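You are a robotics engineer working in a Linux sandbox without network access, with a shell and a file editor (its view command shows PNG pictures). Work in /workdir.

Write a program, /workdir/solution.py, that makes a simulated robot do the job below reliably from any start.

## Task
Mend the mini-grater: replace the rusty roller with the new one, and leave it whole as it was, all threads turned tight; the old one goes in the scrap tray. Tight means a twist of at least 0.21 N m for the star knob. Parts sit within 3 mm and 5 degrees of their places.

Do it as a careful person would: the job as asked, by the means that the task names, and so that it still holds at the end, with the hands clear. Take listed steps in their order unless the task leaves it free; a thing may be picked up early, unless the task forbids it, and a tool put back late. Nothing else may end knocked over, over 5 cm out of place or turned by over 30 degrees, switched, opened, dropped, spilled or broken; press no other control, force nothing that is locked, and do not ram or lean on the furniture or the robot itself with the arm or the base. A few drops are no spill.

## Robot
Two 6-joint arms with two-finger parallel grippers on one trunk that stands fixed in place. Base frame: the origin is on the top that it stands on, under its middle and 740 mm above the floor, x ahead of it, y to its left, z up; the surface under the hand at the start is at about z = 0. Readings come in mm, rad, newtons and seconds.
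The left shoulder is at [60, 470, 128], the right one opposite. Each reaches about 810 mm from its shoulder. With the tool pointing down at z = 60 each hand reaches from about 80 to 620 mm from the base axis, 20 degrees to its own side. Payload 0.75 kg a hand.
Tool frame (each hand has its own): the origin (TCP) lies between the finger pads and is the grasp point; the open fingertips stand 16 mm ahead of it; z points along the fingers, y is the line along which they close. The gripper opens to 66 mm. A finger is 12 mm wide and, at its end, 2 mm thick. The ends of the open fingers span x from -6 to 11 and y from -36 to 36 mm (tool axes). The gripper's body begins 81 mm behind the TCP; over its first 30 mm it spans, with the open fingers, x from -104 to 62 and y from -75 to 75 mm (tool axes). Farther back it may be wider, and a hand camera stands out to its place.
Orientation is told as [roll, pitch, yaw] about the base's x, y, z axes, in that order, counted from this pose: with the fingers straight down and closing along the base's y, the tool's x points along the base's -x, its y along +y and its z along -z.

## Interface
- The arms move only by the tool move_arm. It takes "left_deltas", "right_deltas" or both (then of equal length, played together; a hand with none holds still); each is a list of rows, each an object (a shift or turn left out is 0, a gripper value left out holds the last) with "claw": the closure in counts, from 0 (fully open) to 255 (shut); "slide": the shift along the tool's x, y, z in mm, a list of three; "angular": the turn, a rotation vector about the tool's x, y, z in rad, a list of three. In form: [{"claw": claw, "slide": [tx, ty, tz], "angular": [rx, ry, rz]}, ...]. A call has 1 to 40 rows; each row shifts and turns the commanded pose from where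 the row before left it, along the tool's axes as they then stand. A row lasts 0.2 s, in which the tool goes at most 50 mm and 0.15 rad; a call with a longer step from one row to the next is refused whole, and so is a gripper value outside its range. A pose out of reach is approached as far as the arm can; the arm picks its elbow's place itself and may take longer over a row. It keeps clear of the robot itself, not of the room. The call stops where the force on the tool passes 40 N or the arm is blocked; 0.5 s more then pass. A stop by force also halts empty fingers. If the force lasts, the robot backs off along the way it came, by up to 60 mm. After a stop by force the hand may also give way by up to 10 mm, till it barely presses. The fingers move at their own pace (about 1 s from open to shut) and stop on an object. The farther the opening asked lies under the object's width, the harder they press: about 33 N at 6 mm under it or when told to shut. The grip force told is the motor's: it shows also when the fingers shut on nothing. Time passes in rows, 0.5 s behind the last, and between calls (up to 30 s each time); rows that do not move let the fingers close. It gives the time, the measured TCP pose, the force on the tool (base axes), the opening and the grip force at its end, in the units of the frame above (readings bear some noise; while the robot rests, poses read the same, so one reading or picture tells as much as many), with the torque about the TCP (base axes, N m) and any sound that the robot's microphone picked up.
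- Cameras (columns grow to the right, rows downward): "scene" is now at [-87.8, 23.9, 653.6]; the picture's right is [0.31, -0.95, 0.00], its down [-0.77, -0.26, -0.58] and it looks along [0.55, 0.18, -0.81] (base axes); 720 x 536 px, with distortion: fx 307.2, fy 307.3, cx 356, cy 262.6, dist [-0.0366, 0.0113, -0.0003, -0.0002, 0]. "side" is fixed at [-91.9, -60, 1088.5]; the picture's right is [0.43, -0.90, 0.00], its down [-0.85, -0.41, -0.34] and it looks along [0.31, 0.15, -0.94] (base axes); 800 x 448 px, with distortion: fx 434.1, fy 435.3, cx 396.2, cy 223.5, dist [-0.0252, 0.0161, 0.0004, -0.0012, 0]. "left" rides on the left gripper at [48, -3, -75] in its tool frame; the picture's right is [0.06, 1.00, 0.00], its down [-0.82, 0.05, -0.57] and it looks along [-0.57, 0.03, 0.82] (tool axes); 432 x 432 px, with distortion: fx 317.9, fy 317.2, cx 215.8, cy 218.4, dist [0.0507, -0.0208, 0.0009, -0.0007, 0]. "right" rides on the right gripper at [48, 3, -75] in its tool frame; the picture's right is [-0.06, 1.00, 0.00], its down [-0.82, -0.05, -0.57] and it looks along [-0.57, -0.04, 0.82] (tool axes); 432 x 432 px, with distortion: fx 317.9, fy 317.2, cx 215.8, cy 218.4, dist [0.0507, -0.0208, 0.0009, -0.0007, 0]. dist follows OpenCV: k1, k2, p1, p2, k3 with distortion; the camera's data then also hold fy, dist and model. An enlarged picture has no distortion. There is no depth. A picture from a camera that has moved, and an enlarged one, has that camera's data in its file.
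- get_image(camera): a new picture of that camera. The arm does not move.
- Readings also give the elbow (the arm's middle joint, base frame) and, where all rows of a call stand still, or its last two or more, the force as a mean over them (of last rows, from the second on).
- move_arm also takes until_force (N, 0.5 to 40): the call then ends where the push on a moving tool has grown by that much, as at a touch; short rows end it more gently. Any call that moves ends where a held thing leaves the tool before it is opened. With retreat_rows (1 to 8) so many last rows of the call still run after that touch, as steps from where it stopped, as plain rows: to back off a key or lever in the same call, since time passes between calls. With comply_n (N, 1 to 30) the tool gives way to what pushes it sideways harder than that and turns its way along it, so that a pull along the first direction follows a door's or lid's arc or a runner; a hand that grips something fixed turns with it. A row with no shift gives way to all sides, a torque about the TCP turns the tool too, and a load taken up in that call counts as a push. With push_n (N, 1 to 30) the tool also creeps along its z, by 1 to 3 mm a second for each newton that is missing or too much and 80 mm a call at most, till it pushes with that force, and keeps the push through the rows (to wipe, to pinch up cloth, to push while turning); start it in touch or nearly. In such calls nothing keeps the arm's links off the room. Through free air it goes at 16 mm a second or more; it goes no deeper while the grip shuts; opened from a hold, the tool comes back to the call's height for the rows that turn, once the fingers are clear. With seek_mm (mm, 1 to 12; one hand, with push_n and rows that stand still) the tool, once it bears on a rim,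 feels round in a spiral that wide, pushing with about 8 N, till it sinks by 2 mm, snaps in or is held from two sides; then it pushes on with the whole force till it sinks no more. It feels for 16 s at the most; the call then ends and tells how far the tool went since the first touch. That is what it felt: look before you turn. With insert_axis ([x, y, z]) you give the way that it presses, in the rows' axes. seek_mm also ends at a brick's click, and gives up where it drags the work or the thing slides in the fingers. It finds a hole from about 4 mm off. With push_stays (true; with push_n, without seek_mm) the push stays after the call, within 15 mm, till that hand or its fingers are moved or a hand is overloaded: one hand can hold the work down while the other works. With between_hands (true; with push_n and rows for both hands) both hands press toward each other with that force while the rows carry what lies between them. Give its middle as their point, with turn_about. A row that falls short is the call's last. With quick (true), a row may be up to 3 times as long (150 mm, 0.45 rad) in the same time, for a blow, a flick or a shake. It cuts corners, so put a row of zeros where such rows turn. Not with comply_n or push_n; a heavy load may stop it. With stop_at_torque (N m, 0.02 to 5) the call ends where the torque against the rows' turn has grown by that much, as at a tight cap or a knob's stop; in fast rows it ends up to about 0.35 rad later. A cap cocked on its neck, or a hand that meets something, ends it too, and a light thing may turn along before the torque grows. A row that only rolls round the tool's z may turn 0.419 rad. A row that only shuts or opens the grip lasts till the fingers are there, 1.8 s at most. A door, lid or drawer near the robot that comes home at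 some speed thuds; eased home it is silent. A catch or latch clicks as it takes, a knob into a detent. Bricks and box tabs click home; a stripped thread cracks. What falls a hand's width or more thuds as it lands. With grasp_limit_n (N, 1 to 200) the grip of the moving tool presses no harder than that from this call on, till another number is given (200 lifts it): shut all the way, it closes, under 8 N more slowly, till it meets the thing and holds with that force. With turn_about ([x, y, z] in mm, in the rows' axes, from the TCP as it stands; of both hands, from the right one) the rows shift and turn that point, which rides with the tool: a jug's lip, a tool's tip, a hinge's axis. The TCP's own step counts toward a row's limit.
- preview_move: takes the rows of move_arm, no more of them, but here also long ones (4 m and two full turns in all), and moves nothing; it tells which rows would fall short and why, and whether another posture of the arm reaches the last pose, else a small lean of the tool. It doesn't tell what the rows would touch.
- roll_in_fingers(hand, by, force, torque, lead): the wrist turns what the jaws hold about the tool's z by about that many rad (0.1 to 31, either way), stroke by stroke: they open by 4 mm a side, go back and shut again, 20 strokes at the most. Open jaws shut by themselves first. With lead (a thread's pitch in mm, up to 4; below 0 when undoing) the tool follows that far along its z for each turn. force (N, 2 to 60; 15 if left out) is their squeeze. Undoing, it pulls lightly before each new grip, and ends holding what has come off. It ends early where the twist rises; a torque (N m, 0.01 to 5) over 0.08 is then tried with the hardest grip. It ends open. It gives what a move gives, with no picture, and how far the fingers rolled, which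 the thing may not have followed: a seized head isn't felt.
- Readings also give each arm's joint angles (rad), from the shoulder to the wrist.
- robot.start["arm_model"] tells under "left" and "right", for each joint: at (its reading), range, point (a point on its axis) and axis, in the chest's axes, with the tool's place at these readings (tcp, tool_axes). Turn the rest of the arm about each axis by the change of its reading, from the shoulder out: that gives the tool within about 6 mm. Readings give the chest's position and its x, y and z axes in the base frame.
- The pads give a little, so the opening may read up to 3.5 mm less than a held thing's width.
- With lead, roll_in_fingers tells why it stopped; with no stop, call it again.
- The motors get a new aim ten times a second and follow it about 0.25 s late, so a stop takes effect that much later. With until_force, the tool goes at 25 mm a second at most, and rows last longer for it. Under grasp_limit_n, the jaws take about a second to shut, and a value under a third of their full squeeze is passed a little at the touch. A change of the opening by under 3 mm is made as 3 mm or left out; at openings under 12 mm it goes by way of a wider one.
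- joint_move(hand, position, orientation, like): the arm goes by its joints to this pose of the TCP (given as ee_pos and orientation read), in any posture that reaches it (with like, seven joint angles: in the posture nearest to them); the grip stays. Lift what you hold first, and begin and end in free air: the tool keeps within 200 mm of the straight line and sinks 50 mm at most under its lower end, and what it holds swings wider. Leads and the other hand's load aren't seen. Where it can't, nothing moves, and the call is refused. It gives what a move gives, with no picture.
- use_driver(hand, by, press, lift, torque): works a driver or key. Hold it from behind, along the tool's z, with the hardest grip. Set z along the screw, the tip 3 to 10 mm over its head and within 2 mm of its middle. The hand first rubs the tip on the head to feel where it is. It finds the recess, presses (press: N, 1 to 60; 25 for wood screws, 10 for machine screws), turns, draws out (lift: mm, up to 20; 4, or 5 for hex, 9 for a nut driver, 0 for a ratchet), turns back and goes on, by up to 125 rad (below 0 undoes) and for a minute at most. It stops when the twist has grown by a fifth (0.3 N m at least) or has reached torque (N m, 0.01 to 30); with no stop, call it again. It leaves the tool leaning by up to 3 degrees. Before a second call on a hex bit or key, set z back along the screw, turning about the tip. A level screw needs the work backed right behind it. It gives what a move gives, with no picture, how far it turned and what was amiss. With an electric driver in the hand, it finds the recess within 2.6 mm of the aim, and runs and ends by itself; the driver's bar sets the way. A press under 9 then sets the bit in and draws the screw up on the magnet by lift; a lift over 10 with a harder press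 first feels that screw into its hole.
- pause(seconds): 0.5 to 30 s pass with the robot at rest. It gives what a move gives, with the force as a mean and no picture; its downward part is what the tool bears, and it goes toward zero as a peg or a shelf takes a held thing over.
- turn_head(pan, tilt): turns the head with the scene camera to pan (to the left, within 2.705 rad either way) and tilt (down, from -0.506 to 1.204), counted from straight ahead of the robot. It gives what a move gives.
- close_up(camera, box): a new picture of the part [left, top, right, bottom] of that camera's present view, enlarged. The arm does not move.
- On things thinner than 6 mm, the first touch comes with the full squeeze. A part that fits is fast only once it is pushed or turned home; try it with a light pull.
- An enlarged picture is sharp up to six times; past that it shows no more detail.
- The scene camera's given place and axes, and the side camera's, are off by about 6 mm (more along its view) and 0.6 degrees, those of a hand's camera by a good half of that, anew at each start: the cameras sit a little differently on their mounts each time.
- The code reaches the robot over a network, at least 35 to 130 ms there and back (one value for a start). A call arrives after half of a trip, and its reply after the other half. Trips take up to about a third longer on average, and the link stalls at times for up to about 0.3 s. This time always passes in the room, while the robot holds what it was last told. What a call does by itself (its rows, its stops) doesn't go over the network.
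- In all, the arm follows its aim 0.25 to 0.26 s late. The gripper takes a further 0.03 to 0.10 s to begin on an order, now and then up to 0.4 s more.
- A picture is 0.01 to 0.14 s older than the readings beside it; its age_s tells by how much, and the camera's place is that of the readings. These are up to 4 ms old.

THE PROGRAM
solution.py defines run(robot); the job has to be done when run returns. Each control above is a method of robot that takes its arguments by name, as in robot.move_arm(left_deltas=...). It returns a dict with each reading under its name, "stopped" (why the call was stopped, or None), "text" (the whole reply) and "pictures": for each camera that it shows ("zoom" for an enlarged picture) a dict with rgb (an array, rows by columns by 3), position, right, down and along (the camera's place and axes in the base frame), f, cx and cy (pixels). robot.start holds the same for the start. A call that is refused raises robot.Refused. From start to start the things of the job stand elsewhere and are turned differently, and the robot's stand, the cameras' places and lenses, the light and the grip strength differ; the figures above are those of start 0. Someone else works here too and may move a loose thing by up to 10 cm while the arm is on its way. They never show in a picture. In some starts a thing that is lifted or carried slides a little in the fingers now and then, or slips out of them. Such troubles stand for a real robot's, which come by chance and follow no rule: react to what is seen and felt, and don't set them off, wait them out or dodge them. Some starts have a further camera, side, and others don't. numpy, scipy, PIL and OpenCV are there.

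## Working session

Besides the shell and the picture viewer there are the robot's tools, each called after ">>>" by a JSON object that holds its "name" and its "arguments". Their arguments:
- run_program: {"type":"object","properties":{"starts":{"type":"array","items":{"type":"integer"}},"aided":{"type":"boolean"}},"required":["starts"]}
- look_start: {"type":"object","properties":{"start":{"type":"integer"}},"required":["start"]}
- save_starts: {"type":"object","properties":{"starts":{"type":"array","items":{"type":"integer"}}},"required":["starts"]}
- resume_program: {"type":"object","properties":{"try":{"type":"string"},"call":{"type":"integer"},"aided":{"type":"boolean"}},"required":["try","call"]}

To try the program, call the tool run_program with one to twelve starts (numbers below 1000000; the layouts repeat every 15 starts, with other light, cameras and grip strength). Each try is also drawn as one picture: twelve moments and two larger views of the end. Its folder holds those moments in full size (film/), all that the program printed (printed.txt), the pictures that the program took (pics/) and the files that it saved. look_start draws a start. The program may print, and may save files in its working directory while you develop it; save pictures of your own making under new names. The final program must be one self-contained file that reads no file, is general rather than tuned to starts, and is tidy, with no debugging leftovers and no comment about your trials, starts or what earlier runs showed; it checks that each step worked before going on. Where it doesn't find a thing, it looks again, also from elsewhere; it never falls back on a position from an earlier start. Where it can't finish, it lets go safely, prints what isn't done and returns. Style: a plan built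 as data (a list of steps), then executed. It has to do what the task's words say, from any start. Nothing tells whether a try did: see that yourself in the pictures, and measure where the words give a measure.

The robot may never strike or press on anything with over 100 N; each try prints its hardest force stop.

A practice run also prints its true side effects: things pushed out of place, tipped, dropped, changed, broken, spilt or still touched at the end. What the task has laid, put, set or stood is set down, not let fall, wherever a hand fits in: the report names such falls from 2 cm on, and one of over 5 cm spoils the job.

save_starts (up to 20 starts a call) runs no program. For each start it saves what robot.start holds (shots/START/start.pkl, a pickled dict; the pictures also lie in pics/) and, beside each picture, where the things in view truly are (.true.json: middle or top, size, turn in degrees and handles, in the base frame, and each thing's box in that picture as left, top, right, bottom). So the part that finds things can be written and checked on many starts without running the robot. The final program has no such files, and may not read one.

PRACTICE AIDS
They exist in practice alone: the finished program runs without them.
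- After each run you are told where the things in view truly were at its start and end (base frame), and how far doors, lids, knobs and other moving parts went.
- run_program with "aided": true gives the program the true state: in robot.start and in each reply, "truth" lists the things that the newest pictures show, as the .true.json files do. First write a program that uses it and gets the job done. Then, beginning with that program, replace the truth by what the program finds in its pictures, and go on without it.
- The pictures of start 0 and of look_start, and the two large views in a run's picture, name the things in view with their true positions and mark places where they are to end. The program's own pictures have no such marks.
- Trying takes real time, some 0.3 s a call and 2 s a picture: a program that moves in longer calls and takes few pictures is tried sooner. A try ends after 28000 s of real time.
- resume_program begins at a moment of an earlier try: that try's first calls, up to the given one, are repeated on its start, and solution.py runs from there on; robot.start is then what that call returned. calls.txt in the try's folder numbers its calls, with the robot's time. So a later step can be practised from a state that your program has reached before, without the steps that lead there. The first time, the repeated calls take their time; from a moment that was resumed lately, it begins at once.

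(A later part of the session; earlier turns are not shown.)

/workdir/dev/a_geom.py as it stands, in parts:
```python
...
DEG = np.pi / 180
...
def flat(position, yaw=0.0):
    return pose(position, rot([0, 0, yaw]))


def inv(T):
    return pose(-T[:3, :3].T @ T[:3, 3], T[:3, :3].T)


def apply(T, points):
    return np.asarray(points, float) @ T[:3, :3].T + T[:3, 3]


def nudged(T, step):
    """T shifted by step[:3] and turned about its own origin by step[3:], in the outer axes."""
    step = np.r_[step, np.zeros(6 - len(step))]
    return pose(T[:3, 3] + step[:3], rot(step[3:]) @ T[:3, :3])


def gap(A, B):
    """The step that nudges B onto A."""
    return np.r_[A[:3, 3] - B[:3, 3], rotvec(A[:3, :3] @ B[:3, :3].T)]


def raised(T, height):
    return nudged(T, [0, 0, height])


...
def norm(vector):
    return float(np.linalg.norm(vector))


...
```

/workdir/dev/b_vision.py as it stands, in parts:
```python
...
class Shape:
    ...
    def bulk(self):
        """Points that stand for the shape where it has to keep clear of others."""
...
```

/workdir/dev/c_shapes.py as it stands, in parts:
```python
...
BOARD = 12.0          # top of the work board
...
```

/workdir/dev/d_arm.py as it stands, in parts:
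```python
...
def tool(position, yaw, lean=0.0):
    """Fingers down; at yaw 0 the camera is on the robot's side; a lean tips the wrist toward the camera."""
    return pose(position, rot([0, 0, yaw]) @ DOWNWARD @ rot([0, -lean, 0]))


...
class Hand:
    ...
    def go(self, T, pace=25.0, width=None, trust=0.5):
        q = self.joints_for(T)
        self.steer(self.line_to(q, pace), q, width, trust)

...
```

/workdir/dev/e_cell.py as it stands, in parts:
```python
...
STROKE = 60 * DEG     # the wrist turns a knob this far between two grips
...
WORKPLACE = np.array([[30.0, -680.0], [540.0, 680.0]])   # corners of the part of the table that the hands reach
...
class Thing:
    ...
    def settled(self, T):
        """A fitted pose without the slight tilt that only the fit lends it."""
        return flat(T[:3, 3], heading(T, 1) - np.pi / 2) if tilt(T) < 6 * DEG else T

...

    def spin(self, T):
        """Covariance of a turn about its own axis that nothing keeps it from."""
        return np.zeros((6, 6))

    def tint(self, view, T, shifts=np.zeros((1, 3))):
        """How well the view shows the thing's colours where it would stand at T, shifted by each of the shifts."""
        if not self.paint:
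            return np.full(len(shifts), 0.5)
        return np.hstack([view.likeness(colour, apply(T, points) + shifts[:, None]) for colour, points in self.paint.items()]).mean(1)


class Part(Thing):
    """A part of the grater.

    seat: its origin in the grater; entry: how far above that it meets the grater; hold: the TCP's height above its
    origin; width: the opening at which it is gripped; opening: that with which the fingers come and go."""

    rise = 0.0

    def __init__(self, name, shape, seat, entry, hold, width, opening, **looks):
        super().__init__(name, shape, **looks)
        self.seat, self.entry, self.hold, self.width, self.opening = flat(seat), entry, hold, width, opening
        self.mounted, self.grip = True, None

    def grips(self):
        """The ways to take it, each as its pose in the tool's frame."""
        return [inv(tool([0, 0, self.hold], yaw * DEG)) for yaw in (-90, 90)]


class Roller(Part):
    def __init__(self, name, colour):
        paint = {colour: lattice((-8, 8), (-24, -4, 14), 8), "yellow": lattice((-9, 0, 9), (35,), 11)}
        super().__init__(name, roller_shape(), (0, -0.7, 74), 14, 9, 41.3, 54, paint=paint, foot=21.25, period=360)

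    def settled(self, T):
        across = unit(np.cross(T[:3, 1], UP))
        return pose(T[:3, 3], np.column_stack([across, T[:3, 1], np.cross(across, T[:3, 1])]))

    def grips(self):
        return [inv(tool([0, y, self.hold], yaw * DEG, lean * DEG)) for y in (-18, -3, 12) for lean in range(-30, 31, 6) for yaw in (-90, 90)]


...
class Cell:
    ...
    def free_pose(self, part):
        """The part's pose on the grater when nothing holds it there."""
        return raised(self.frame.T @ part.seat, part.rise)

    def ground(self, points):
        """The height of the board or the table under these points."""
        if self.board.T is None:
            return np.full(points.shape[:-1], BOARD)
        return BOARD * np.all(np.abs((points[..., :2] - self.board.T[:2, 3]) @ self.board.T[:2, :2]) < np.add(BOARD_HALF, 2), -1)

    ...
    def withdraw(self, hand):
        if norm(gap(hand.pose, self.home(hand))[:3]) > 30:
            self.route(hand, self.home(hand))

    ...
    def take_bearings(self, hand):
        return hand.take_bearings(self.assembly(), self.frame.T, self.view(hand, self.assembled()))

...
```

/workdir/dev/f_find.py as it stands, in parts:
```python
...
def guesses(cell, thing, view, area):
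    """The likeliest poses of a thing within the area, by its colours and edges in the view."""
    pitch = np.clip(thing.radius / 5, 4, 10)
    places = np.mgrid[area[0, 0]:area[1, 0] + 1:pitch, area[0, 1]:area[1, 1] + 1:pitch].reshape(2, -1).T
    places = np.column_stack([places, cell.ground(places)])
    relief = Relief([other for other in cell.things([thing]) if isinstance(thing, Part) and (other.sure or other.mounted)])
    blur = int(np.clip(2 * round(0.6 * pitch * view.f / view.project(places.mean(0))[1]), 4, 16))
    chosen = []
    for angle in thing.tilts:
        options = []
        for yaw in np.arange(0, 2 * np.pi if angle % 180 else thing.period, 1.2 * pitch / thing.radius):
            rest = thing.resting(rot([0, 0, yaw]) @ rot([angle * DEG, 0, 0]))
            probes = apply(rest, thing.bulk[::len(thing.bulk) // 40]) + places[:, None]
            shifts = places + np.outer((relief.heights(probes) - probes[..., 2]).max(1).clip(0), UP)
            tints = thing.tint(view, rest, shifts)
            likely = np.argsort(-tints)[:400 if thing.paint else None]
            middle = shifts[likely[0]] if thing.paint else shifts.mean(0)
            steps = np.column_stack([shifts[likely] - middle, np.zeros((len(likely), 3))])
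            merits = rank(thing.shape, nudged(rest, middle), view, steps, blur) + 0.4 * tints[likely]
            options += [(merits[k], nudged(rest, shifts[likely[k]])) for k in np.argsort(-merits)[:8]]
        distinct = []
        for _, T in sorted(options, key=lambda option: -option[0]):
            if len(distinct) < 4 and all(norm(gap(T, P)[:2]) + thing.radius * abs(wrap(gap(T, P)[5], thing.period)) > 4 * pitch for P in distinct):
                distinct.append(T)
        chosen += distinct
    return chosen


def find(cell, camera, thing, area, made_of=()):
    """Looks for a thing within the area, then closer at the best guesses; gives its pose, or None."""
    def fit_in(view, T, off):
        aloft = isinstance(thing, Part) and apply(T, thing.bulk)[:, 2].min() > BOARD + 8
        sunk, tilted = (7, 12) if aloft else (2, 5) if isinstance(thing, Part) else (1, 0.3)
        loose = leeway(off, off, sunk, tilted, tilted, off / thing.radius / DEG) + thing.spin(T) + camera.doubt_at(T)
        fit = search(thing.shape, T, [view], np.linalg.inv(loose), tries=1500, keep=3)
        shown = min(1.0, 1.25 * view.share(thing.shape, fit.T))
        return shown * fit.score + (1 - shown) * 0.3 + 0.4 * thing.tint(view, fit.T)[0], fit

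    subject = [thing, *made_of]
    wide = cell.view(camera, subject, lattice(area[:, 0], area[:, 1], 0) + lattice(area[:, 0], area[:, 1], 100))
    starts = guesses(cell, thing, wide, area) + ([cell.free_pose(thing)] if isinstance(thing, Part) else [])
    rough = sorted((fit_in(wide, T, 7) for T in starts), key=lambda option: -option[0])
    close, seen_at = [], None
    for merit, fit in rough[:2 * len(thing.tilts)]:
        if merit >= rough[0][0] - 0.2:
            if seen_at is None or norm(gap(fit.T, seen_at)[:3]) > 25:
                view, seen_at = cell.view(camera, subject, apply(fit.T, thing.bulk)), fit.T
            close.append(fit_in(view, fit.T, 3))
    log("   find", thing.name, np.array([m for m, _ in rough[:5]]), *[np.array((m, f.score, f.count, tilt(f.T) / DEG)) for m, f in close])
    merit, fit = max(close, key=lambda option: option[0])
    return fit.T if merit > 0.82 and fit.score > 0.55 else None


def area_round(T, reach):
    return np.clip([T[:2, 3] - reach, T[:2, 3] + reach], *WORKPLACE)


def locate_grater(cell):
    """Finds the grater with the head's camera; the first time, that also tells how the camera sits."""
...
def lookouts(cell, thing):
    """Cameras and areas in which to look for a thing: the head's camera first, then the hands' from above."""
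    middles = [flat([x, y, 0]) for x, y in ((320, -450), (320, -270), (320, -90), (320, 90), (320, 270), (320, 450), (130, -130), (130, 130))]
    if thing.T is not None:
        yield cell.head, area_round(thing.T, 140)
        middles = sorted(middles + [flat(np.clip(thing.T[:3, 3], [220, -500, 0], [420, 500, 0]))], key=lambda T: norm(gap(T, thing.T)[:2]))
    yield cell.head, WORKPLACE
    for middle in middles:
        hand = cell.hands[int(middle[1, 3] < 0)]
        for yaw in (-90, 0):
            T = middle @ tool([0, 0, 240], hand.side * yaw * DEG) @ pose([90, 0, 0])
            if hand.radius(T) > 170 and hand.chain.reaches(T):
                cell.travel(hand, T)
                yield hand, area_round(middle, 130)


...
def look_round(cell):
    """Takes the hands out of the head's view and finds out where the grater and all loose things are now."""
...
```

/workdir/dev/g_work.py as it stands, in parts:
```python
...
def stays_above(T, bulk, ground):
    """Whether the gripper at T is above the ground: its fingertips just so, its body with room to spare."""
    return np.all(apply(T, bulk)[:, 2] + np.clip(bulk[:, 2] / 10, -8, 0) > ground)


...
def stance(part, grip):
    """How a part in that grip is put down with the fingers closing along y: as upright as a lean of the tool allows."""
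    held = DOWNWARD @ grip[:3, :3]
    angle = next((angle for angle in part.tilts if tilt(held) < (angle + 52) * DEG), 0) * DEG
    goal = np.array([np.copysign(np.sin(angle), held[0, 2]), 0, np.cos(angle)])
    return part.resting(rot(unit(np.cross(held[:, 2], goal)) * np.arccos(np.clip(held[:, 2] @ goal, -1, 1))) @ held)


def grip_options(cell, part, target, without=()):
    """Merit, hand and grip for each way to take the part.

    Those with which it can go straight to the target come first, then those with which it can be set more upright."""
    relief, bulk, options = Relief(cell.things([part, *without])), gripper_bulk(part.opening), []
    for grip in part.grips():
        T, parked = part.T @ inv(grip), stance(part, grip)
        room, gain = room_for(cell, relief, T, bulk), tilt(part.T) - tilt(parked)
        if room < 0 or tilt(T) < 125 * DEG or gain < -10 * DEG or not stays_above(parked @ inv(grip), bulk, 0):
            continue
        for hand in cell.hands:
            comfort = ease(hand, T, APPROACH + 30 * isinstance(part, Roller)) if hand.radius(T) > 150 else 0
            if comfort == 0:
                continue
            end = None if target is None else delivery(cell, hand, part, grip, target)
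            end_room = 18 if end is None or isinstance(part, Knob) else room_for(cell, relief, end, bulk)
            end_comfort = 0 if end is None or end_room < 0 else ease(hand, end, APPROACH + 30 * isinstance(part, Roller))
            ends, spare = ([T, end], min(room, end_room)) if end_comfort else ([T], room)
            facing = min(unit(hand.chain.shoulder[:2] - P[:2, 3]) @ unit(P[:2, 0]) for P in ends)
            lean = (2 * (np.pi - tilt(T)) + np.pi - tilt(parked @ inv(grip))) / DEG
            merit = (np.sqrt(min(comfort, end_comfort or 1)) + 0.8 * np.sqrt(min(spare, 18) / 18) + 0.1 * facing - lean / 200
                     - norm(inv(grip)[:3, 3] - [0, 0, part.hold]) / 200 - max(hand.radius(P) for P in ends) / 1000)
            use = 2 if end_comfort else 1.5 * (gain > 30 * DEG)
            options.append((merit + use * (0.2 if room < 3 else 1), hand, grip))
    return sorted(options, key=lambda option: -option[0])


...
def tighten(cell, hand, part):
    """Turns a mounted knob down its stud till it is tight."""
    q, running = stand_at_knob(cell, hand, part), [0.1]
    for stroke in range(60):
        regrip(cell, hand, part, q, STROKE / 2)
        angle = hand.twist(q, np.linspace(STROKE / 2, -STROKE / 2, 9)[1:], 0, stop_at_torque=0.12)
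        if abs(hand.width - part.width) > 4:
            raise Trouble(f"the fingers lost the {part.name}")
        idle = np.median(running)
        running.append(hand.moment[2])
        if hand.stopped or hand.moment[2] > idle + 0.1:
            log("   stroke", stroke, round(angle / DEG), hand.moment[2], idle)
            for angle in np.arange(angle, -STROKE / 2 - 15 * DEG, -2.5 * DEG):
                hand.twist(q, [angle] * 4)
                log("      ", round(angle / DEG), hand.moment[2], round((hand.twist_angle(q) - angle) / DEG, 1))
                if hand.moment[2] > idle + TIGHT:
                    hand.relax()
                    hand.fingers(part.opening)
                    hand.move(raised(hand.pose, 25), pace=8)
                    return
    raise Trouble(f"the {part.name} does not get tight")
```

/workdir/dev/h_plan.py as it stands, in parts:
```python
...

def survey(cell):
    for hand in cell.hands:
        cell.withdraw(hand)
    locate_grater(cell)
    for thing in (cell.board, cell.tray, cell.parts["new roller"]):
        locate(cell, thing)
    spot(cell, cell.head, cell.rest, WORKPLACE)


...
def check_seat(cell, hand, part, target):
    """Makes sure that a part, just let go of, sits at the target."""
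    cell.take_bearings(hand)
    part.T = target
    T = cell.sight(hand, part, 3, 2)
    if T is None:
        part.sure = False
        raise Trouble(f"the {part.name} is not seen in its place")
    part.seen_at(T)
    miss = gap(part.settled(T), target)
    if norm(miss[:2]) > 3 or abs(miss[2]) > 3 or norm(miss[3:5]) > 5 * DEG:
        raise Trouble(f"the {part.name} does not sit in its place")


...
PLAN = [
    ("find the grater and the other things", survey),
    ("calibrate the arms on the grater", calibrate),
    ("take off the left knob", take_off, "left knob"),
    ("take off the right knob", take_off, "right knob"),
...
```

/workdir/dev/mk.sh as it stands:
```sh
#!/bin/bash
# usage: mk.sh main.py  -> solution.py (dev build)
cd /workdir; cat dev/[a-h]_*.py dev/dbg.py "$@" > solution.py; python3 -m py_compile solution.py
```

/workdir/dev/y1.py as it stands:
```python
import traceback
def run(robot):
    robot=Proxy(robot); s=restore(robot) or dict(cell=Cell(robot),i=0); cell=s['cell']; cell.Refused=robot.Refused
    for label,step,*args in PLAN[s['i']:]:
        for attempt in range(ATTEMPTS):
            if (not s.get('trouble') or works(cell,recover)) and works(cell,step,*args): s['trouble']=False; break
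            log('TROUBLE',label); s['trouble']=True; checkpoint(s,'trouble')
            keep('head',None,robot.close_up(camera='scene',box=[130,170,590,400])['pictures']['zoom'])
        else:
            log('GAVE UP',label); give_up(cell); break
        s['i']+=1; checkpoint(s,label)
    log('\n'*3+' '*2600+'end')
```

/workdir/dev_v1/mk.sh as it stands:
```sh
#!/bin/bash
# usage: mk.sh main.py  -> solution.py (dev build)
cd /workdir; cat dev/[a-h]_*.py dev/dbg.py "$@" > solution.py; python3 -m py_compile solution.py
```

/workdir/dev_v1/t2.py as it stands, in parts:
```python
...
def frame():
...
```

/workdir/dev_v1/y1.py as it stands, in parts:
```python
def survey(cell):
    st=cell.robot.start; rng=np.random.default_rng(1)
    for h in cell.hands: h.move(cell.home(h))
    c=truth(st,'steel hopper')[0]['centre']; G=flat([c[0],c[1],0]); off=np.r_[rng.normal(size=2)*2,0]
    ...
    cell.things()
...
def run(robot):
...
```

```bash
cd /workdir; python3 - <<'E'
def sub(f,a,b,n=1):
    s=open(f).read(); assert s.count(a)>=1,(f,a); open(f,'w').write(s.replace(a,b,n))
f='dev/g_work.py'
sub(f,'''    return np.all(apply(T, bulk)[:, 2] + np.clip(bulk[:, 2] / 10, -8, 0) > ground)''','''    return np.all(apply(T, bulk)[:, 2] + np.clip(bulk[:, 2] / 10, -8, 1) > ground)''')
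sub(f,'''    for grip in part.grips():
        T, parked = part.T @ inv(grip), stance(part, grip)
''','''    body = apply(part.T, part.bulk)
    lying = raised(part.T, max(0.0, (cell.ground(body) - body[:, 2]).max()))
    for grip in part.grips():
        T, parked = lying @ inv(grip), stance(part, grip)
''')
sub(f,"np.arange(angle, -STROKE / 2 - 15 * DEG, -2.5 * DEG)","np.arange(angle, -STROKE / 2, -2.5 * DEG)")
f='dev/e_cell.py'
sub(f,'''(0, -0.7, 74), 14, 9, 41.3''','''(0, 0, 74), 14, 4, 41.3''')
sub(f,'''class Roller(Part):
''','''class Roller(Part):
    aside, tolerance = -0.7, 2.6

''')
sub(f,'''width: the opening at which it is gripped; opening: that with which the fingers come and go."""

    rise = 0.0
''','''width: the opening at which it is gripped; opening: that with which the fingers come and go;
    aside, rise: from its seat to the middle of its play along the grater, and up to where nothing holds it;
    tolerance: how far off its seat it may seem to be."""

    aside, rise, tolerance = 0.0, 0.0, 3.5
''')
sub(f,'''return raised(self.frame.T @ part.seat, part.rise)''','''return self.frame.T @ nudged(part.seat, [0, part.aside, part.rise])''')
sub(f,'''    def spin(self, T):
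        """Covariance of a turn''','''    def twins(self, T):
        """Other poses in which it looks much the same as at T."""
        return []

    def spin(self, T):
        """Covariance of a turn''')
sub(f,'''    def grips(self):
        return [inv(tool([0, y''','''    def twins(self, T):
        return [T @ flat([0, -8.75, 0], np.pi)]

    def grips(self):
        return [inv(tool([0, y''')
f='dev/f_find.py'
sub(f,'''            tints = thing.tint(view, rest, shifts)
''','''            tints = thing.tint(view, rest, shifts) - 0.15 * (shifts[:, 2] > BOARD + 8)
''')
sub(f,"len(distinct) < 4 and","len(distinct) < 5 and")
sub(f,'''            close.append(fit_in(view, fit.T, 3))
''','''            close += [fit_in(view, T, 3) for T in (fit.T, *thing.twins(fit.T))]
''')
sub(f,'''    yield cell.head, WORKPLACE
    for middle in middles:
''','''    if cell.board.T is not None:
        corners = apply(cell.board.T, cell.board.bulk)[:, :2]
        yield cell.head, np.clip([corners.min(0), corners.max(0)], *WORKPLACE)
    yield cell.head, WORKPLACE
    for middle in middles:
        yield cell.head, area_round(middle, 170)
    for middle in middles:
''')
f='dev/h_plan.py'
sub(f,'''def survey(cell):
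    for hand in cell.hands:
        cell.withdraw(hand)
    locate_grater(cell)
    for thing''','''def survey(cell):
    look_round(cell)
    for thing''')
sub(f,'''    ("find the grater and the other things", survey),
    ("calibrate the arms on the grater", calibrate),
''','''    ("find the grater", look_round),
    ("calibrate the arms on the grater", calibrate),
    ("find the board, the tray and the new roller", survey),
''')
sub(f,'''    """Makes sure that a part, just let go of, sits at the target."""
    cell.take_bearings(hand)
    part.T = target
''','''    """Makes sure that a part, just let go of at the target, sits in its place."""
    cell.take_bearings(hand)
    part.T = target
''')
sub(f,'''    miss = gap(part.settled(T), target)
    if norm(miss[:2]) > 3 or''','''    miss = gap(part.T, target @ flat([0, -part.aside, 0]))
    if norm(miss[:2]) > part.tolerance or''')
E
export OMP_NUM_THREADS=1; python3 dev/t10.py 1 3 4 8 10 13
```

```text
1 120.0 l -77,158,0 r24/12 | l -77,-153,0 r24/9 | l 102,244,0 r24/24 | l 200,100,0 r24/18 | l m2.9 l0 r18 | r m2.5 l29 r24 | l m3.1 l0 r18 | l m3.4 l0 r24 | l m3.5 l0 r18 | l m3.2 l0 r12 10s
3 -30.0 l 100,168,0 r24/18 | r -75,-155,0 r18/12 | r 86,-248,0 r24/24 | r 192,-140,0 r24/18 | l m2.8 l0 r9 | r m2.7 l0 r3 | r m3.1 l0 r18 | r m3.4 l0 r24 | l m3.4 l0 r24 | r m3.3 l0 r12 9s
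4 -80.0 l 100,168,0 r24/18 | r -69,-177,0 r24/18 | r 86,-248,0 r24/24 | r 200,-128,0 r24/18 | l m2.5 l-18 r18 | r m2.9 l0 r6 | r m3.1 l0 r18 | r m3.4 l0 r24 | l m3.4 l0 r24 | r m3.5 l0 r18 10s
8 120.0 l -77,158,0 r24/12 | l -77,-153,0 r24/9 | l 102,244,0 r24/24 | l 200,100,0 r24/18 | l m2.9 l0 r18 | l m2.5 l-24 r18 | l m3.1 l0 r18 | l m3.4 l0 r24 | l m3.5 l0 r18 | l m3.2 l0 r12 10s
10 120.0 l -77,158,0 r24/12 | l -77,-153,0 r24/9 | l 102,244,0 r24/24 | l 200,100,0 r24/18 | l m2.9 l0 r18 | r m2.5 l30 r12 | l m3.1 l0 r18 | l m3.4 l0 r24 | l m3.5 l0 r18 | l m3.2 l0 r12 10s
13 20.0 l -77,158,0 r24/12 | r 100,-167,0 r24/18 | l 102,244,0 r24/24 | l 200,124,0 r24/18 | l m2.9 l0 r18 | r m2.8 l-6 r6 | l m3.1 l0 r18 | l m3.4 l0 r24 | l m3.3 l0 r18 | r m3.4 l0 r18 9s
```

```bash
cd /workdir; export OMP_NUM_THREADS=1; python3 dev/mock.py b 2>&1 | grep -v "grip choice" | tail -30; dev/mk.sh dev/y1.py; rm -rf ckpt/*
```

```text
===== b
Done: find the grater.
Done: calibrate the arms on the grater.
Done: find the board, the tray and the new roller.
Done: take off the left knob.
Done: take off the right knob.
Done: take off the hopper.
Done: take off the clamp.
*** slip rusty roller
Trouble: the rusty roller slipped out of the fingers.
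Done: lay the rusty roller in the scrap tray.
Done: put in the new roller.
Done: put on the clamp.
Done: put on the hopper.
Done: put on the left knob.
Done: turn the left knob tight.
*** slip right knob
Trouble: the right knob slipped out of the fingers.
Done: put on the right knob.
Done: turn the right knob tight.
Done: look the work over with the hands clear.
616 {'left knob': [0.0, 0.0, -0.06, -0.0, -0.0], 'right knob': [0.0, 0.0, -0.06, 0.0, 0.0], 'hopper': [-0.0, -0.0, -0.0, -0.0, -0.0], 'clamp': [-0.0, -0.0, 0.0, 0.0, 0.0], 'rusty roller': [-20.0, 270.0, -36.75, 0.0, 0.0], 'new roller': [-0.0, -0.7, 0.0, -0.0, 0.0]} {'left knob': np.float64(-17.499319706313358), 'right knob': np.float64(-17.414574532639016)}
```

>>> {"name": "run_program", "arguments": {"starts": [112,113,114,115,116,117,118,119,120,121,122,123], "aided": true}}

```text
start 112: the program ran to its end; ended at 1412 s after 695 calls; force stops 0; side effects: none; picture: runs/039_start112/film.png
truly, at the start (base frame, mm): new roller middle [168.0, -213.0, 33.0], turned -97.0 degrees; red bearing clamp middle [265.0, -30.0, 86.0], turned -90.0 degrees; steel hopper middle [265.0, -30.0, 128.0], turned -90.0 degrees; star knob middle [265.0, 58.0, 104.0], turned -90.0 degrees; star knob middle [265.0, -118.0, 104.0], turned -90.0 degrees; rusty roller middle [266.0, -30.0, 74.0], turned -90.0 degrees; scrap tray top [245.0, 240.0, 16.0], turned -90.0 degrees; green grater frame middle [307.0, -30.0, 60.0], turned -90.0 degrees; roller rest middle [265.0, -280.0, 29.0], turned -90.0 degrees; beige work board middle [335.0, -30.0, 6.0], turned -90.0 degrees; scrap tray middle [245.0, 240.0, 25.0], turned -90.0 degrees; grater leaflet middle [626.0, 186.0, 133.0], turned -91.0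 degrees
truly, at the end (base frame, mm): new roller middle [265.0, -29.0, 74.0], turned -90.0 degrees; red bearing clamp middle [265.0, -30.0, 85.0], turned -90.0 degrees; steel hopper middle [265.0, -30.0, 128.0], turned -90.0 degrees; star knob middle [265.0, 58.0, 104.0], turned 125.0 degrees; star knob middle [265.0, -118.0, 104.0], turned 97.0 degrees; rusty roller middle [250.0, 238.0, 37.0], turned -90.0 degrees; scrap tray top [245.0, 240.0, 16.0], turned -90.0 degrees; roller rest middle [265.0, -280.0, 29.0], turned -90.0 degrees; scrap tray middle [245.0, 240.0, 25.0], turned -90.0 degrees; green grater frame middle [308.0, -30.0, 60.0], turned -90.0 degrees; grater leaflet middle [626.0, 186.0, 133.0], turned -91.0 degrees; beige work board middle [335.0, -30.0, 6.0], turned -90.0 degrees
                                                                                                                                                                                                                                                                                                                                                                                                                                                                                                                                                                                                                                                                                                                                                                                                                                                                                                                                                                                                                                                                                                                                                                                                                                                                                                                                                                                                                                                                                                                                                                                                                                                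                                                                                                                                                                                                                                                                                                                                                                                                                                                                                                                                                                                                                                                                                                                                                                                                                                                                                                                                                end

start 113: the program ran to its end; ended at 1473 s after 800 calls; force stops 0; side effects: none; picture: runs/039_start113/film.png
truly, at the start (base frame, mm): new roller middle [203.0, -105.0, 33.0], turned -133.0 degrees; red bearing clamp middle [265.0, 120.0, 86.0], turned -90.0 degrees; steel hopper middle [265.0, 120.0, 128.0], turned -90.0 degrees; star knob middle [265.0, 208.0, 104.0], turned -90.0 degrees; star knob middle [265.0, 32.0, 104.0], turned -90.0 degrees; rusty roller middle [266.0, 120.0, 74.0], turned -90.0 degrees; scrap tray top [245.0, 390.0, 16.0], turned -90.0 degrees; scrap tray middle [245.0, 390.0, 25.0], turned -90.0 degrees; green grater frame middle [307.0, 120.0, 60.0], turned -90.0 degrees; beige work board middle [335.0, 120.0, 6.0], turned -90.0 degrees; grater leaflet middle [623.0, 343.0, 133.0], turned -90.0 degrees
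truly, at the end (base frame, mm): new roller middle [266.0, 118.0, 74.0], turned -90.0 degrees; red bearing clamp middle [266.0, 120.0, 85.0], turned -90.0 degrees; steel hopper middle [266.0, 119.0, 128.0], turned -90.0 degrees; star knob middle [265.0, 208.0, 104.0], turned 100.0 degrees; star knob middle [265.0, 32.0, 104.0], turned 124.0 degrees; rusty roller middle [252.0, 387.0, 37.0], turned -90.0 degrees; scrap tray top [246.0, 390.0, 16.0], turned -90.0 degrees; scrap tray middle [246.0, 390.0, 25.0], turned -90.0 degrees; green grater frame middle [308.0, 120.0, 60.0], turned -90.0 degrees; roller rest middle [265.0, -130.0, 29.0], turned -90.0 degrees; beige work board middle [335.0, 120.0, 6.0], turned -90.0 degrees; grater leaflet middle [623.0, 343.0, 133.0], turned -90.0 degrees
                                                                                                                                                                                                                                                                                                                                                                                                                                                                                                                                                                                                                                                                                                                                                                                                                                                                                                                                                                                                                                                                                                                                                                                                                                                                                                                                                                                                                                                                                                                                                                                                                                                         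                                                                                                                                                                                                                                                                                                                                                                                                                                                                                                                                                                                                                                                                                                                                                                                                                                                                                                                                       end

start 114: the program ran to its end; ended at 1439 s after 757 calls; force stops 0; side effects: none; picture: runs/039_start114/film.png
truly, at the start (base frame, mm): new roller middle [189.0, -208.0, 33.0], turned -170.0 degrees; red bearing clamp middle [265.0, 20.0, 86.0], turned -90.0 degrees; steel hopper middle [265.0, 20.0, 128.0], turned -90.0 degrees; star knob middle [265.0, 108.0, 104.0], turned -90.0 degrees; star knob middle [265.0, -68.0, 104.0], turned -90.0 degrees; rusty roller middle [266.0, 20.0, 74.0], turned -90.0 degrees; scrap tray top [245.0, 290.0, 16.0], turned -90.0 degrees; green grater frame middle [307.0, 20.0, 60.0], turned -90.0 degrees; beige work board middle [335.0, 20.0, 6.0], turned -90.0 degrees; roller rest middle [265.0, -230.0, 29.0], turned -90.0 degrees; scrap tray middle [245.0, 290.0, 25.0], turned -90.0 degrees
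truly, at the end (base frame, mm): new roller middle [266.0, 20.0, 74.0], turned -90.0 degrees; red bearing clamp middle [266.0, 20.0, 85.0], turned -90.0 degrees; steel hopper middle [266.0, 20.0, 128.0], turned -90.0 degrees; star knob middle [266.0, 109.0, 104.0], turned 130.0 degrees; star knob middle [266.0, -67.0, 104.0], turned 154.0 degrees; rusty roller middle [249.0, 287.0, 37.0], turned -90.0 degrees; scrap tray top [246.0, 290.0, 16.0], turned -90.0 degrees; scrap tray middle [246.0, 290.0, 25.0], turned -90.0 degrees; roller rest middle [265.0, -230.0, 29.0], turned -90.0 degrees; grater leaflet middle [635.0, 276.0, 133.0], turned -90.0 degrees; green grater frame middle [308.0, 21.0, 60.0], turned -90.0 degrees; beige work board middle [335.0, 20.0, 6.0], turned -90.0 degrees
                                                                                                                                                                                                                                                                                                                                                                                                                                                                                                                                                                                                                                                                                                                                                                                                                                                                                                                                                                                                                                                                                                                                                                                                                                                                                                                                                                                                                                                                                                                                                                                                                                                             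                                                                                                                                                                                                                                                                                                                                                                                                                                                                                                                                                                                                                                                                                                                                                                                                                                                                                                                                   end

start 115: the program ran to its end; ended at 1542 s after 775 calls; force stops 0; side effects: none; picture: runs/039_start115/film.png
truly, at the start (base frame, mm): new roller middle [194.0, -127.0, 33.0], turned 12.0 degrees; red bearing clamp middle [265.0, 120.0, 86.0], turned -90.0 degrees; steel hopper middle [265.0, 120.0, 128.0], turned -90.0 degrees; star knob middle [265.0, 208.0, 104.0], turned -90.0 degrees; star knob middle [265.0, 32.0, 104.0], turned -90.0 degrees; rusty roller middle [266.0, 120.0, 74.0], turned -90.0 degrees; scrap tray top [245.0, 390.0, 16.0], turned -90.0 degrees; scrap tray middle [245.0, 390.0, 25.0], turned -90.0 degrees; grater leaflet middle [631.0, 367.0, 133.0], turned -92.0 degrees; green grater frame middle [307.0, 120.0, 60.0], turned -90.0 degrees; beige work board middle [335.0, 120.0, 6.0], turned -90.0 degrees
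truly, at the end (base frame, mm): new roller middle [265.0, 122.0, 74.0], turned -90.0 degrees; red bearing clamp middle [265.0, 122.0, 85.0], turned -91.0 degrees; steel hopper middle [265.0, 122.0, 128.0], turned -91.0 degrees; star knob middle [265.0, 209.0, 104.0], turned 93.0 degrees; star knob middle [264.0, 33.0, 104.0], turned -174.0 degrees; rusty roller middle [249.0, 388.0, 37.0], turned -90.0 degrees; scrap tray top [245.0, 390.0, 16.0], turned -90.0 degrees; scrap tray middle [245.0, 390.0, 25.0], turned -90.0 degrees; green grater frame middle [307.0, 121.0, 60.0], turned -90.0 degrees; roller rest middle [265.0, -129.0, 29.0], turned -90.0 degrees; beige work board middle [335.0, 121.0, 6.0], turned -90.0 degrees; grater leaflet middle [631.0, 367.0, 133.0], turned -92.0 degrees
                                                                                                                                                                                                                                                                                                                                                                                                                                                                                                                                                                                                                                                                                                                                                                                                                                                                                                                                                                                                                                                                                                                                                                                                                                                                                                                                                                                                                                                                                                                                                                                                                                                         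                                                                                                                                                                                                                                                                                                                                                                                                                                                                                                                                                                                                                                                                                                                                                                                                                                                                                                                                       end

start 116: the program ran to its end; ended at 1442 s after 732 calls; force stops 0; side effects: none; picture: runs/039_start116/film.png
truly, at the start (base frame, mm): new roller middle [172.0, -247.0, 33.0], turned -98.0 degrees; red bearing clamp middle [265.0, -30.0, 86.0], turned -90.0 degrees; steel hopper middle [265.0, -30.0, 128.0], turned -90.0 degrees; star knob middle [265.0, 58.0, 104.0], turned -90.0 degrees; star knob middle [265.0, -118.0, 104.0], turned -90.0 degrees; rusty roller middle [266.0, -30.0, 74.0], turned -90.0 degrees; scrap tray top [245.0, 240.0, 16.0], turned -90.0 degrees; green grater frame middle [307.0, -30.0, 60.0], turned -90.0 degrees; beige work board middle [335.0, -30.0, 6.0], turned -90.0 degrees; roller rest middle [265.0, -280.0, 29.0], turned -90.0 degrees; scrap tray middle [245.0, 240.0, 25.0], turned -90.0 degrees; grater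 leaflet middle [627.0, 241.0, 133.0], turned -91.0 degrees
truly, at the end (base frame, mm): new roller middle [264.0, -30.0, 74.0], turned -90.0 degrees; red bearing clamp middle [264.0, -29.0, 85.0], turned -90.0 degrees; steel hopper middle [264.0, -28.0, 128.0], turned -90.0 degrees; star knob middle [264.0, 59.0, 104.0], turned 95.0 degrees; star knob middle [264.0, -117.0, 104.0], turned 153.0 degrees; rusty roller middle [250.0, 240.0, 37.0], turned -89.0 degrees; scrap tray top [245.0, 240.0, 16.0], turned -90.0 degrees; roller rest middle [264.0, -279.0, 29.0], turned -90.0 degrees; scrap tray middle [245.0, 240.0, 25.0], turned -90.0 degrees; green grater frame middle [307.0, -29.0, 60.0], turned -90.0 degrees; grater leaflet middle [627.0, 241.0, 133.0], turned -91.0 degrees; beige work board middle [335.0, -29.0, 6.0], turned -90.0 degrees
                                                                                                                                                                                                                                                                                                                                                                                                                                                                                                                                                                                                                                                                                                                                                                                                                                                                                                                                                                                                                                                                                                                                                                                                                                                                                                                                                                                                                                                                                                                                                                                             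                                                                                                                                                                                                                                                                                                                                                                                                                                                                                                                                                                                                                                                                                                                                                                                                                                                                                                                                                                                                   end

start 117: the program ran to its end; ended at 1423 s after 734 calls; force stops 0; side effects: none; picture: runs/039_start117/film.png
truly, at the start (base frame, mm): new roller middle [203.0, -259.0, 33.0], turned 80.0 degrees; red bearing clamp middle [265.0, -30.0, 86.0], turned -90.0 degrees; steel hopper middle [265.0, -30.0, 128.0], turned -90.0 degrees; star knob middle [265.0, 58.0, 104.0], turned -90.0 degrees; star knob middle [265.0, -118.0, 104.0], turned -90.0 degrees; rusty roller middle [266.0, -30.0, 74.0], turned -90.0 degrees; scrap tray top [245.0, 240.0, 16.0], turned -90.0 degrees; green grater frame middle [307.0, -30.0, 60.0], turned -90.0 degrees; roller rest middle [265.0, -280.0, 29.0], turned -90.0 degrees; beige work board middle [335.0, -30.0, 6.0], turned -90.0 degrees; scrap tray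 middle [245.0, 240.0, 25.0], turned -90.0 degrees; grater leaflet middle [623.0, 207.0, 133.0], turned -88.0 degrees
truly, at the end (base frame, mm): new roller middle [265.0, -29.0, 74.0], turned -90.0 degrees; red bearing clamp middle [265.0, -30.0, 85.0], turned -90.0 degrees; steel hopper middle [265.0, -29.0, 128.0], turned -90.0 degrees; star knob middle [265.0, 59.0, 104.0], turned 95.0 degrees; star knob middle [265.0, -117.0, 104.0], turned 98.0 degrees; rusty roller middle [249.0, 237.0, 37.0], turned -90.0 degrees; scrap tray top [245.0, 240.0, 16.0], turned -90.0 degrees; roller rest middle [265.0, -280.0, 29.0], turned -90.0 degrees; scrap tray middle [245.0, 240.0, 25.0], turned -90.0 degrees; green grater frame middle [308.0, -29.0, 60.0], turned -90.0 degrees; grater leaflet middle [623.0, 207.0, 133.0], turned -88.0 degrees; beige work board middle [335.0, -30.0, 6.0], turned -90.0 degrees
                                                                                                                                                                                                                                                                                                                                                                                                                                                                                                                                                                                                                                                                                                                                                                                                                                                                                                                                                                                                                                                                                                                                                                                                                                                                                                                                                                                                                                                                                                                                    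                                                                                                                                                                                                                                                                                                                                                                                                                                                                                                                                                                                                                                                                                                                                                                                                                                                                                                                                                                                                                                                            end

start 118: the program ran to its end; ended at 1426 s after 707 calls; force stops 0; side effects: none; picture: runs/039_start118/film.png
truly, at the start (base frame, mm): new roller middle [269.0, -329.0, 33.0], turned 160.0 degrees; red bearing clamp middle [265.0, 20.0, 86.0], turned -90.0 degrees; steel hopper middle [265.0, 20.0, 128.0], turned -90.0 degrees; star knob middle [265.0, 108.0, 104.0], turned -90.0 degrees; star knob middle [265.0, -68.0, 104.0], turned -90.0 degrees; rusty roller middle [266.0, 20.0, 74.0], turned -90.0 degrees; scrap tray top [245.0, 290.0, 16.0], turned -90.0 degrees; green grater frame middle [307.0, 20.0, 60.0], turned -90.0 degrees; roller rest middle [265.0, -230.0, 29.0], turned -90.0 degrees; scrap tray middle [245.0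, 290.0, 25.0], turned -90.0 degrees; beige work board middle [335.0, 20.0, 6.0], turned -90.0 degrees; grater leaflet middle [628.0, 244.0, 133.0], turned -88.0 degrees
truly, at the end (base frame, mm): new roller middle [265.0, 21.0, 74.0], turned -90.0 degrees; red bearing clamp middle [265.0, 22.0, 85.0], turned -90.0 degrees; steel hopper middle [266.0, 21.0, 128.0], turned -90.0 degrees; star knob middle [265.0, 109.0, 104.0], turned 99.0 degrees; star knob middle [265.0, -67.0, 104.0], turned 81.0 degrees; rusty roller middle [249.0, 286.0, 37.0], turned -90.0 degrees; scrap tray top [245.0, 290.0, 16.0], turned -90.0 degrees; scrap tray middle [245.0, 290.0, 25.0], turned -90.0 degrees; roller rest middle [265.0, -229.0, 29.0], turned -90.0 degrees; grater leaflet middle [628.0, 244.0, 133.0], turned -88.0 degrees; green grater frame middle [308.0, 21.0, 60.0], turned -90.0 degrees; beige work board middle [335.0, 21.0, 6.0], turned -90.0 degrees
                                                                                                                                                                                                                                                                                                                                                                                                                                                                                                                                                                                                                                                                                                                                                                                                                                                                                                                                                                                                                                                                                                                                                                                                                                                                                                                                                                                                                                                                                     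                                                                                                                                                                                                                                                                                                                                                                                                                                                                                                                                                                                                                                                                                                                                                                                                                                                                                                                                                                                                                                                                                                           end

start 119: the program ran to its end; ended at 1463 s after 719 calls; force stops 0; side effects: none; picture: runs/039_start119/film.png
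truly, at the start (base frame, mm): new roller middle [200.0, -244.0, 33.0], turned 166.0 degrees; red bearing clamp middle [265.0, -30.0, 86.0], turned -90.0 degrees; steel hopper middle [265.0, -30.0, 128.0], turned -90.0 degrees; star knob middle [265.0, 58.0, 104.0], turned -90.0 degrees; star knob middle [265.0, -118.0, 104.0], turned -90.0 degrees; rusty roller middle [266.0, -30.0, 74.0], turned -90.0 degrees; scrap tray top [245.0, 240.0, 16.0], turned -90.0 degrees; green grater frame middle [307.0, -30.0, 60.0], turned -90.0 degrees; beige work board middle [335.0, -30.0, 6.0], turned -90.0 degrees; roller rest middle [265.0, -280.0, 29.0], turned -90.0 degrees; scrap tray middle [245.0, 240.0, 25.0], turned -90.0 degrees; grater leaflet middle [630.0, 191.0, 133.0], turned -90.0 degrees
truly, at the end (base frame, mm): new roller middle [265.0, -30.0, 74.0], turned -90.0 degrees; red bearing clamp middle [265.0, -28.0, 85.0], turned -90.0 degrees; steel hopper middle [265.0, -28.0, 128.0], turned -90.0 degrees; star knob middle [265.0, 59.0, 104.0], turned 153.0 degrees; star knob middle [265.0, -117.0, 104.0], turned 167.0 degrees; rusty roller middle [248.0, 239.0, 37.0], turned -90.0 degrees; scrap tray top [245.0, 241.0, 16.0], turned -90.0 degrees; roller rest middle [265.0, -279.0, 29.0], turned -90.0 degrees; scrap tray middle [245.0, 241.0, 25.0], turned -90.0 degrees; green grater frame middle [307.0, -29.0, 60.0], turned -90.0 degrees; grater leaflet middle [630.0, 191.0, 133.0], turned -90.0 degrees; beige work board middle [335.0, -29.0, 6.0], turned -90.0 degrees
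                                                                                                                                                                                                                                                                                                                                                                                                                                                                                                                                                                                                                                                                                                                                                                                                                                                                                                                                                                                                                                                                                                                                                                                                                                                                                                                                                                                                                                                                                                                                                                                                                                                                                                                                                                                                                                                                                                                                                                                                                                                                                                                                                                                                                                                                                                                                                                                                                                                                                                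                                                                                                end

start 120: the program ran to its end; ended at 1477 s after 727 calls; force stops 0; side effects: none; picture: runs/039_start120/film.png
truly, at the start (base frame, mm): new roller middle [204.0, -208.0, 33.0], turned -163.0 degrees; red bearing clamp middle [265.0, 20.0, 86.0], turned -90.0 degrees; steel hopper middle [265.0, 20.0, 128.0], turned -90.0 degrees; star knob middle [265.0, 108.0, 104.0], turned -90.0 degrees; star knob middle [265.0, -68.0, 104.0], turned -90.0 degrees; rusty roller middle [266.0, 20.0, 74.0], turned -90.0 degrees; scrap tray top [245.0, 290.0, 16.0], turned -90.0 degrees; green grater frame middle [307.0, 20.0, 60.0], turned -90.0 degrees; beige work board middle [335.0, 20.0, 6.0], turned -90.0 degrees; scrap tray middle [245.0, 290.0, 25.0], turned -90.0 degrees; roller rest middle [265.0, -230.0, 29.0], turned -90.0 degrees
truly, at the end (base frame, mm): new roller middle [265.0, 19.0, 74.0], turned -90.0 degrees; red bearing clamp middle [266.0, 20.0, 85.0], turned -90.0 degrees; steel hopper middle [265.0, 19.0, 128.0], turned -90.0 degrees; star knob middle [265.0, 107.0, 104.0], turned 24.0 degrees; star knob middle [265.0, -69.0, 104.0], turned 154.0 degrees; rusty roller middle [249.0, 286.0, 37.0], turned -90.0 degrees; scrap tray top [245.0, 289.0, 16.0], turned -90.0 degrees; scrap tray middle [245.0, 289.0, 25.0], turned -90.0 degrees; roller rest middle [266.0, -230.0, 29.0], turned -90.0 degrees; grater leaflet middle [635.0, 260.0, 133.0], turned -90.0 degrees; green grater frame middle [308.0, 19.0, 60.0], turned -90.0 degrees; beige work board middle [335.0, 20.0, 6.0], turned -90.0 degrees
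                                                                                                                                                                                                                                                                                                                                                                                                                                                                                                                                                                                                                                                                                                                                                                                                                                                                                                                                                                                                                                                                                                                                                                                                                                                                                                                                                                                                                                                                                                                                                                                                                                                                                                                                                                                                                                                                                                                                                                                                                                                                                                                                                                                                                                                                                                                                                                                                                                                                                                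                                                                                                end

start 121: the program ran to its end; ended at 1692 s after 888 calls; force stops 0; side effects: none; picture: runs/039_start121/film.png
truly, at the start (base frame, mm): new roller middle [180.0, -172.0, 33.0], turned 163.0 degrees; red bearing clamp middle [265.0, 120.0, 86.0], turned -90.0 degrees; steel hopper middle [265.0, 120.0, 128.0], turned -90.0 degrees; star knob middle [265.0, 208.0, 104.0], turned -90.0 degrees; star knob middle [265.0, 32.0, 104.0], turned -90.0 degrees; rusty roller middle [266.0, 120.0, 74.0], turned -90.0 degrees; scrap tray top [245.0, 390.0, 16.0], turned -90.0 degrees; scrap tray middle [245.0, 390.0, 25.0], turned -90.0 degrees; green grater frame middle [307.0, 120.0, 60.0], turned -90.0 degrees; beige work board middle [335.0, 120.0, 6.0], turned -90.0 degrees; grater leaflet middle [629.0, 409.0, 133.0], turned -88.0 degrees
truly, at the end (base frame, mm): new roller middle [265.0, 119.0, 74.0], turned -90.0 degrees; red bearing clamp middle [265.0, 121.0, 85.0], turned -91.0 degrees; steel hopper middle [264.0, 121.0, 128.0], turned -91.0 degrees; star knob middle [265.0, 209.0, 104.0], turned 96.0 degrees; star knob middle [264.0, 33.0, 104.0], turned 137.0 degrees; rusty roller middle [250.0, 392.0, 37.0], turned -89.0 degrees; scrap tray top [244.0, 394.0, 16.0], turned -89.0 degrees; scrap tray middle [244.0, 394.0, 25.0], turned -89.0 degrees; green grater frame middle [307.0, 121.0, 60.0], turned -90.0 degrees; roller rest middle [265.0, -129.0, 29.0], turned -90.0 degrees; beige work board middle [335.0, 121.0, 6.0], turned -90.0 degrees; grater leaflet middle [629.0, 409.0, 133.0], turned -88.0 degrees
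                                                                                                                                                                                                                                                                                                                                                                                                                                                                                                                                                                                                                                                                                                                                                                                                                                                                                                                                                                                                                                                                                                                                                                                                                                                                                                                                                                                                                                                                                                                                                                                                                                                                                                                                                                                                                                                                                                                                                                                                                                                                                                                                                                                                                                                                                                                                                                                                                                                                                                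                                                                                                end

start 122: the program ran to its end; ended at 1472 s after 767 calls; force stops 0; side effects: none; picture: runs/039_start122/film.png
truly, at the start (base frame, mm): new roller middle [205.0, -70.0, 33.0], turned 126.0 degrees; red bearing clamp middle [265.0, 120.0, 86.0], turned -90.0 degrees; steel hopper middle [265.0, 120.0, 128.0], turned -90.0 degrees; star knob middle [265.0, 208.0, 104.0], turned -90.0 degrees; star knob middle [265.0, 32.0, 104.0], turned -90.0 degrees; rusty roller middle [266.0, 120.0, 74.0], turned -90.0 degrees; scrap tray top [245.0, 390.0, 16.0], turned -90.0 degrees; scrap tray middle [245.0, 390.0, 25.0], turned -90.0 degrees; green grater frame middle [307.0, 120.0, 60.0], turned -90.0 degrees; beige work board middle [335.0, 120.0, 6.0], turned -90.0 degrees; grater leaflet middle [621.0, 351.0, 133.0], turned -90.0 degrees
truly, at the end (base frame, mm): new roller middle [265.0, 118.0, 74.0], turned -90.0 degrees; red bearing clamp middle [265.0, 120.0, 85.0], turned -90.0 degrees; steel hopper middle [265.0, 119.0, 128.0], turned -90.0 degrees; star knob middle [265.0, 207.0, 104.0], turned 115.0 degrees; star knob middle [265.0, 31.0, 104.0], turned 63.0 degrees; rusty roller middle [249.0, 389.0, 37.0], turned -90.0 degrees; scrap tray top [246.0, 389.0, 16.0], turned -90.0 degrees; scrap tray middle [246.0, 389.0, 25.0], turned -90.0 degrees; green grater frame middle [308.0, 119.0, 60.0], turned -90.0 degrees; roller rest middle [265.0, -130.0, 29.0], turned -90.0 degrees; beige work board middle [335.0, 120.0, 6.0], turned -90.0 degrees; grater leaflet middle [621.0, 351.0, 133.0], turned -90.0 degrees
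                                                                                                                                                                                                                                                                                                                                                                                                                                                                                                                                                                                                                                                                                                                                                                                                                                                                                                                                                                                                                                                                                                                                                                                                                                                                                                                                                                                                                                                                                                                                                                                                                                                                                                                                                                                                                                                                                                                                                                                                                                                                                                                                                                                                                                                                                                                                                                                                                                                                                                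                                                                                                end

start 123: the program ran to its end; ended at 896 s after 487 calls; force stops 0; side effects: none; picture: runs/039_start123/film.png
truly, at the start (base frame, mm): new roller middle [220.0, -265.0, 33.0], turned 86.0 degrees; red bearing clamp middle [265.0, -30.0, 86.0], turned -90.0 degrees; steel hopper middle [265.0, -30.0, 128.0], turned -90.0 degrees; star knob middle [265.0, 58.0, 104.0], turned -90.0 degrees; star knob middle [265.0, -118.0, 104.0], turned -90.0 degrees; rusty roller middle [266.0, -30.0, 74.0], turned -90.0 degrees; scrap tray top [245.0, 240.0, 16.0], turned -90.0 degrees; green grater frame middle [307.0, -30.0, 60.0], turned -90.0 degrees; roller rest middle [265.0, -280.0, 29.0], turned -90.0 degrees; beige work board middle [335.0, -30.0, 6.0], turned -90.0 degrees; scrap tray middle [245.0, 240.0, 25.0], turned -90.0 degrees
truly, at the end (base frame, mm): new roller middle [265.0, -30.0, 74.0], turned -90.0 degrees; red bearing clamp middle [265.0, -30.0, 86.0], turned -90.0 degrees; steel hopper middle [348.0, -169.0, 49.0], turned -91.0 degrees; star knob middle [367.0, 139.0, 23.0], turned 133.0 degrees; star knob middle [191.0, -183.0, 23.0], turned 116.0 degrees; rusty roller middle [248.0, 239.0, 37.0], turned -89.0 degrees; scrap tray top [245.0, 240.0, 16.0], turned -90.0 degrees; roller rest middle [264.0, -280.0, 29.0], turned -88.0 degrees; scrap tray middle [245.0, 240.0, 25.0], turned -90.0 degrees; green grater frame middle [308.0, -30.0, 60.0], turned -90.0 degrees; grater leaflet middle [635.0, 210.0, 133.0], turned -90.0 degrees; beige work board middle [335.0, -30.0, 6.0], turned -90.0 degrees
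                                                                                                                                                                                                                                                                                                                                                                                                                                                                                                                                                                                                                                                                                                                                                                                                                                                                                                                                                                                                                                                                                                                                                                                                                                                                                                                                                                                                                                                                                                                                                                                                                                                                                                                                                                                                                                                                                                                                                                                                                                                                                                                                                                                                                                                                                                                                                                                                                                                                                                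                                                                                                end
```

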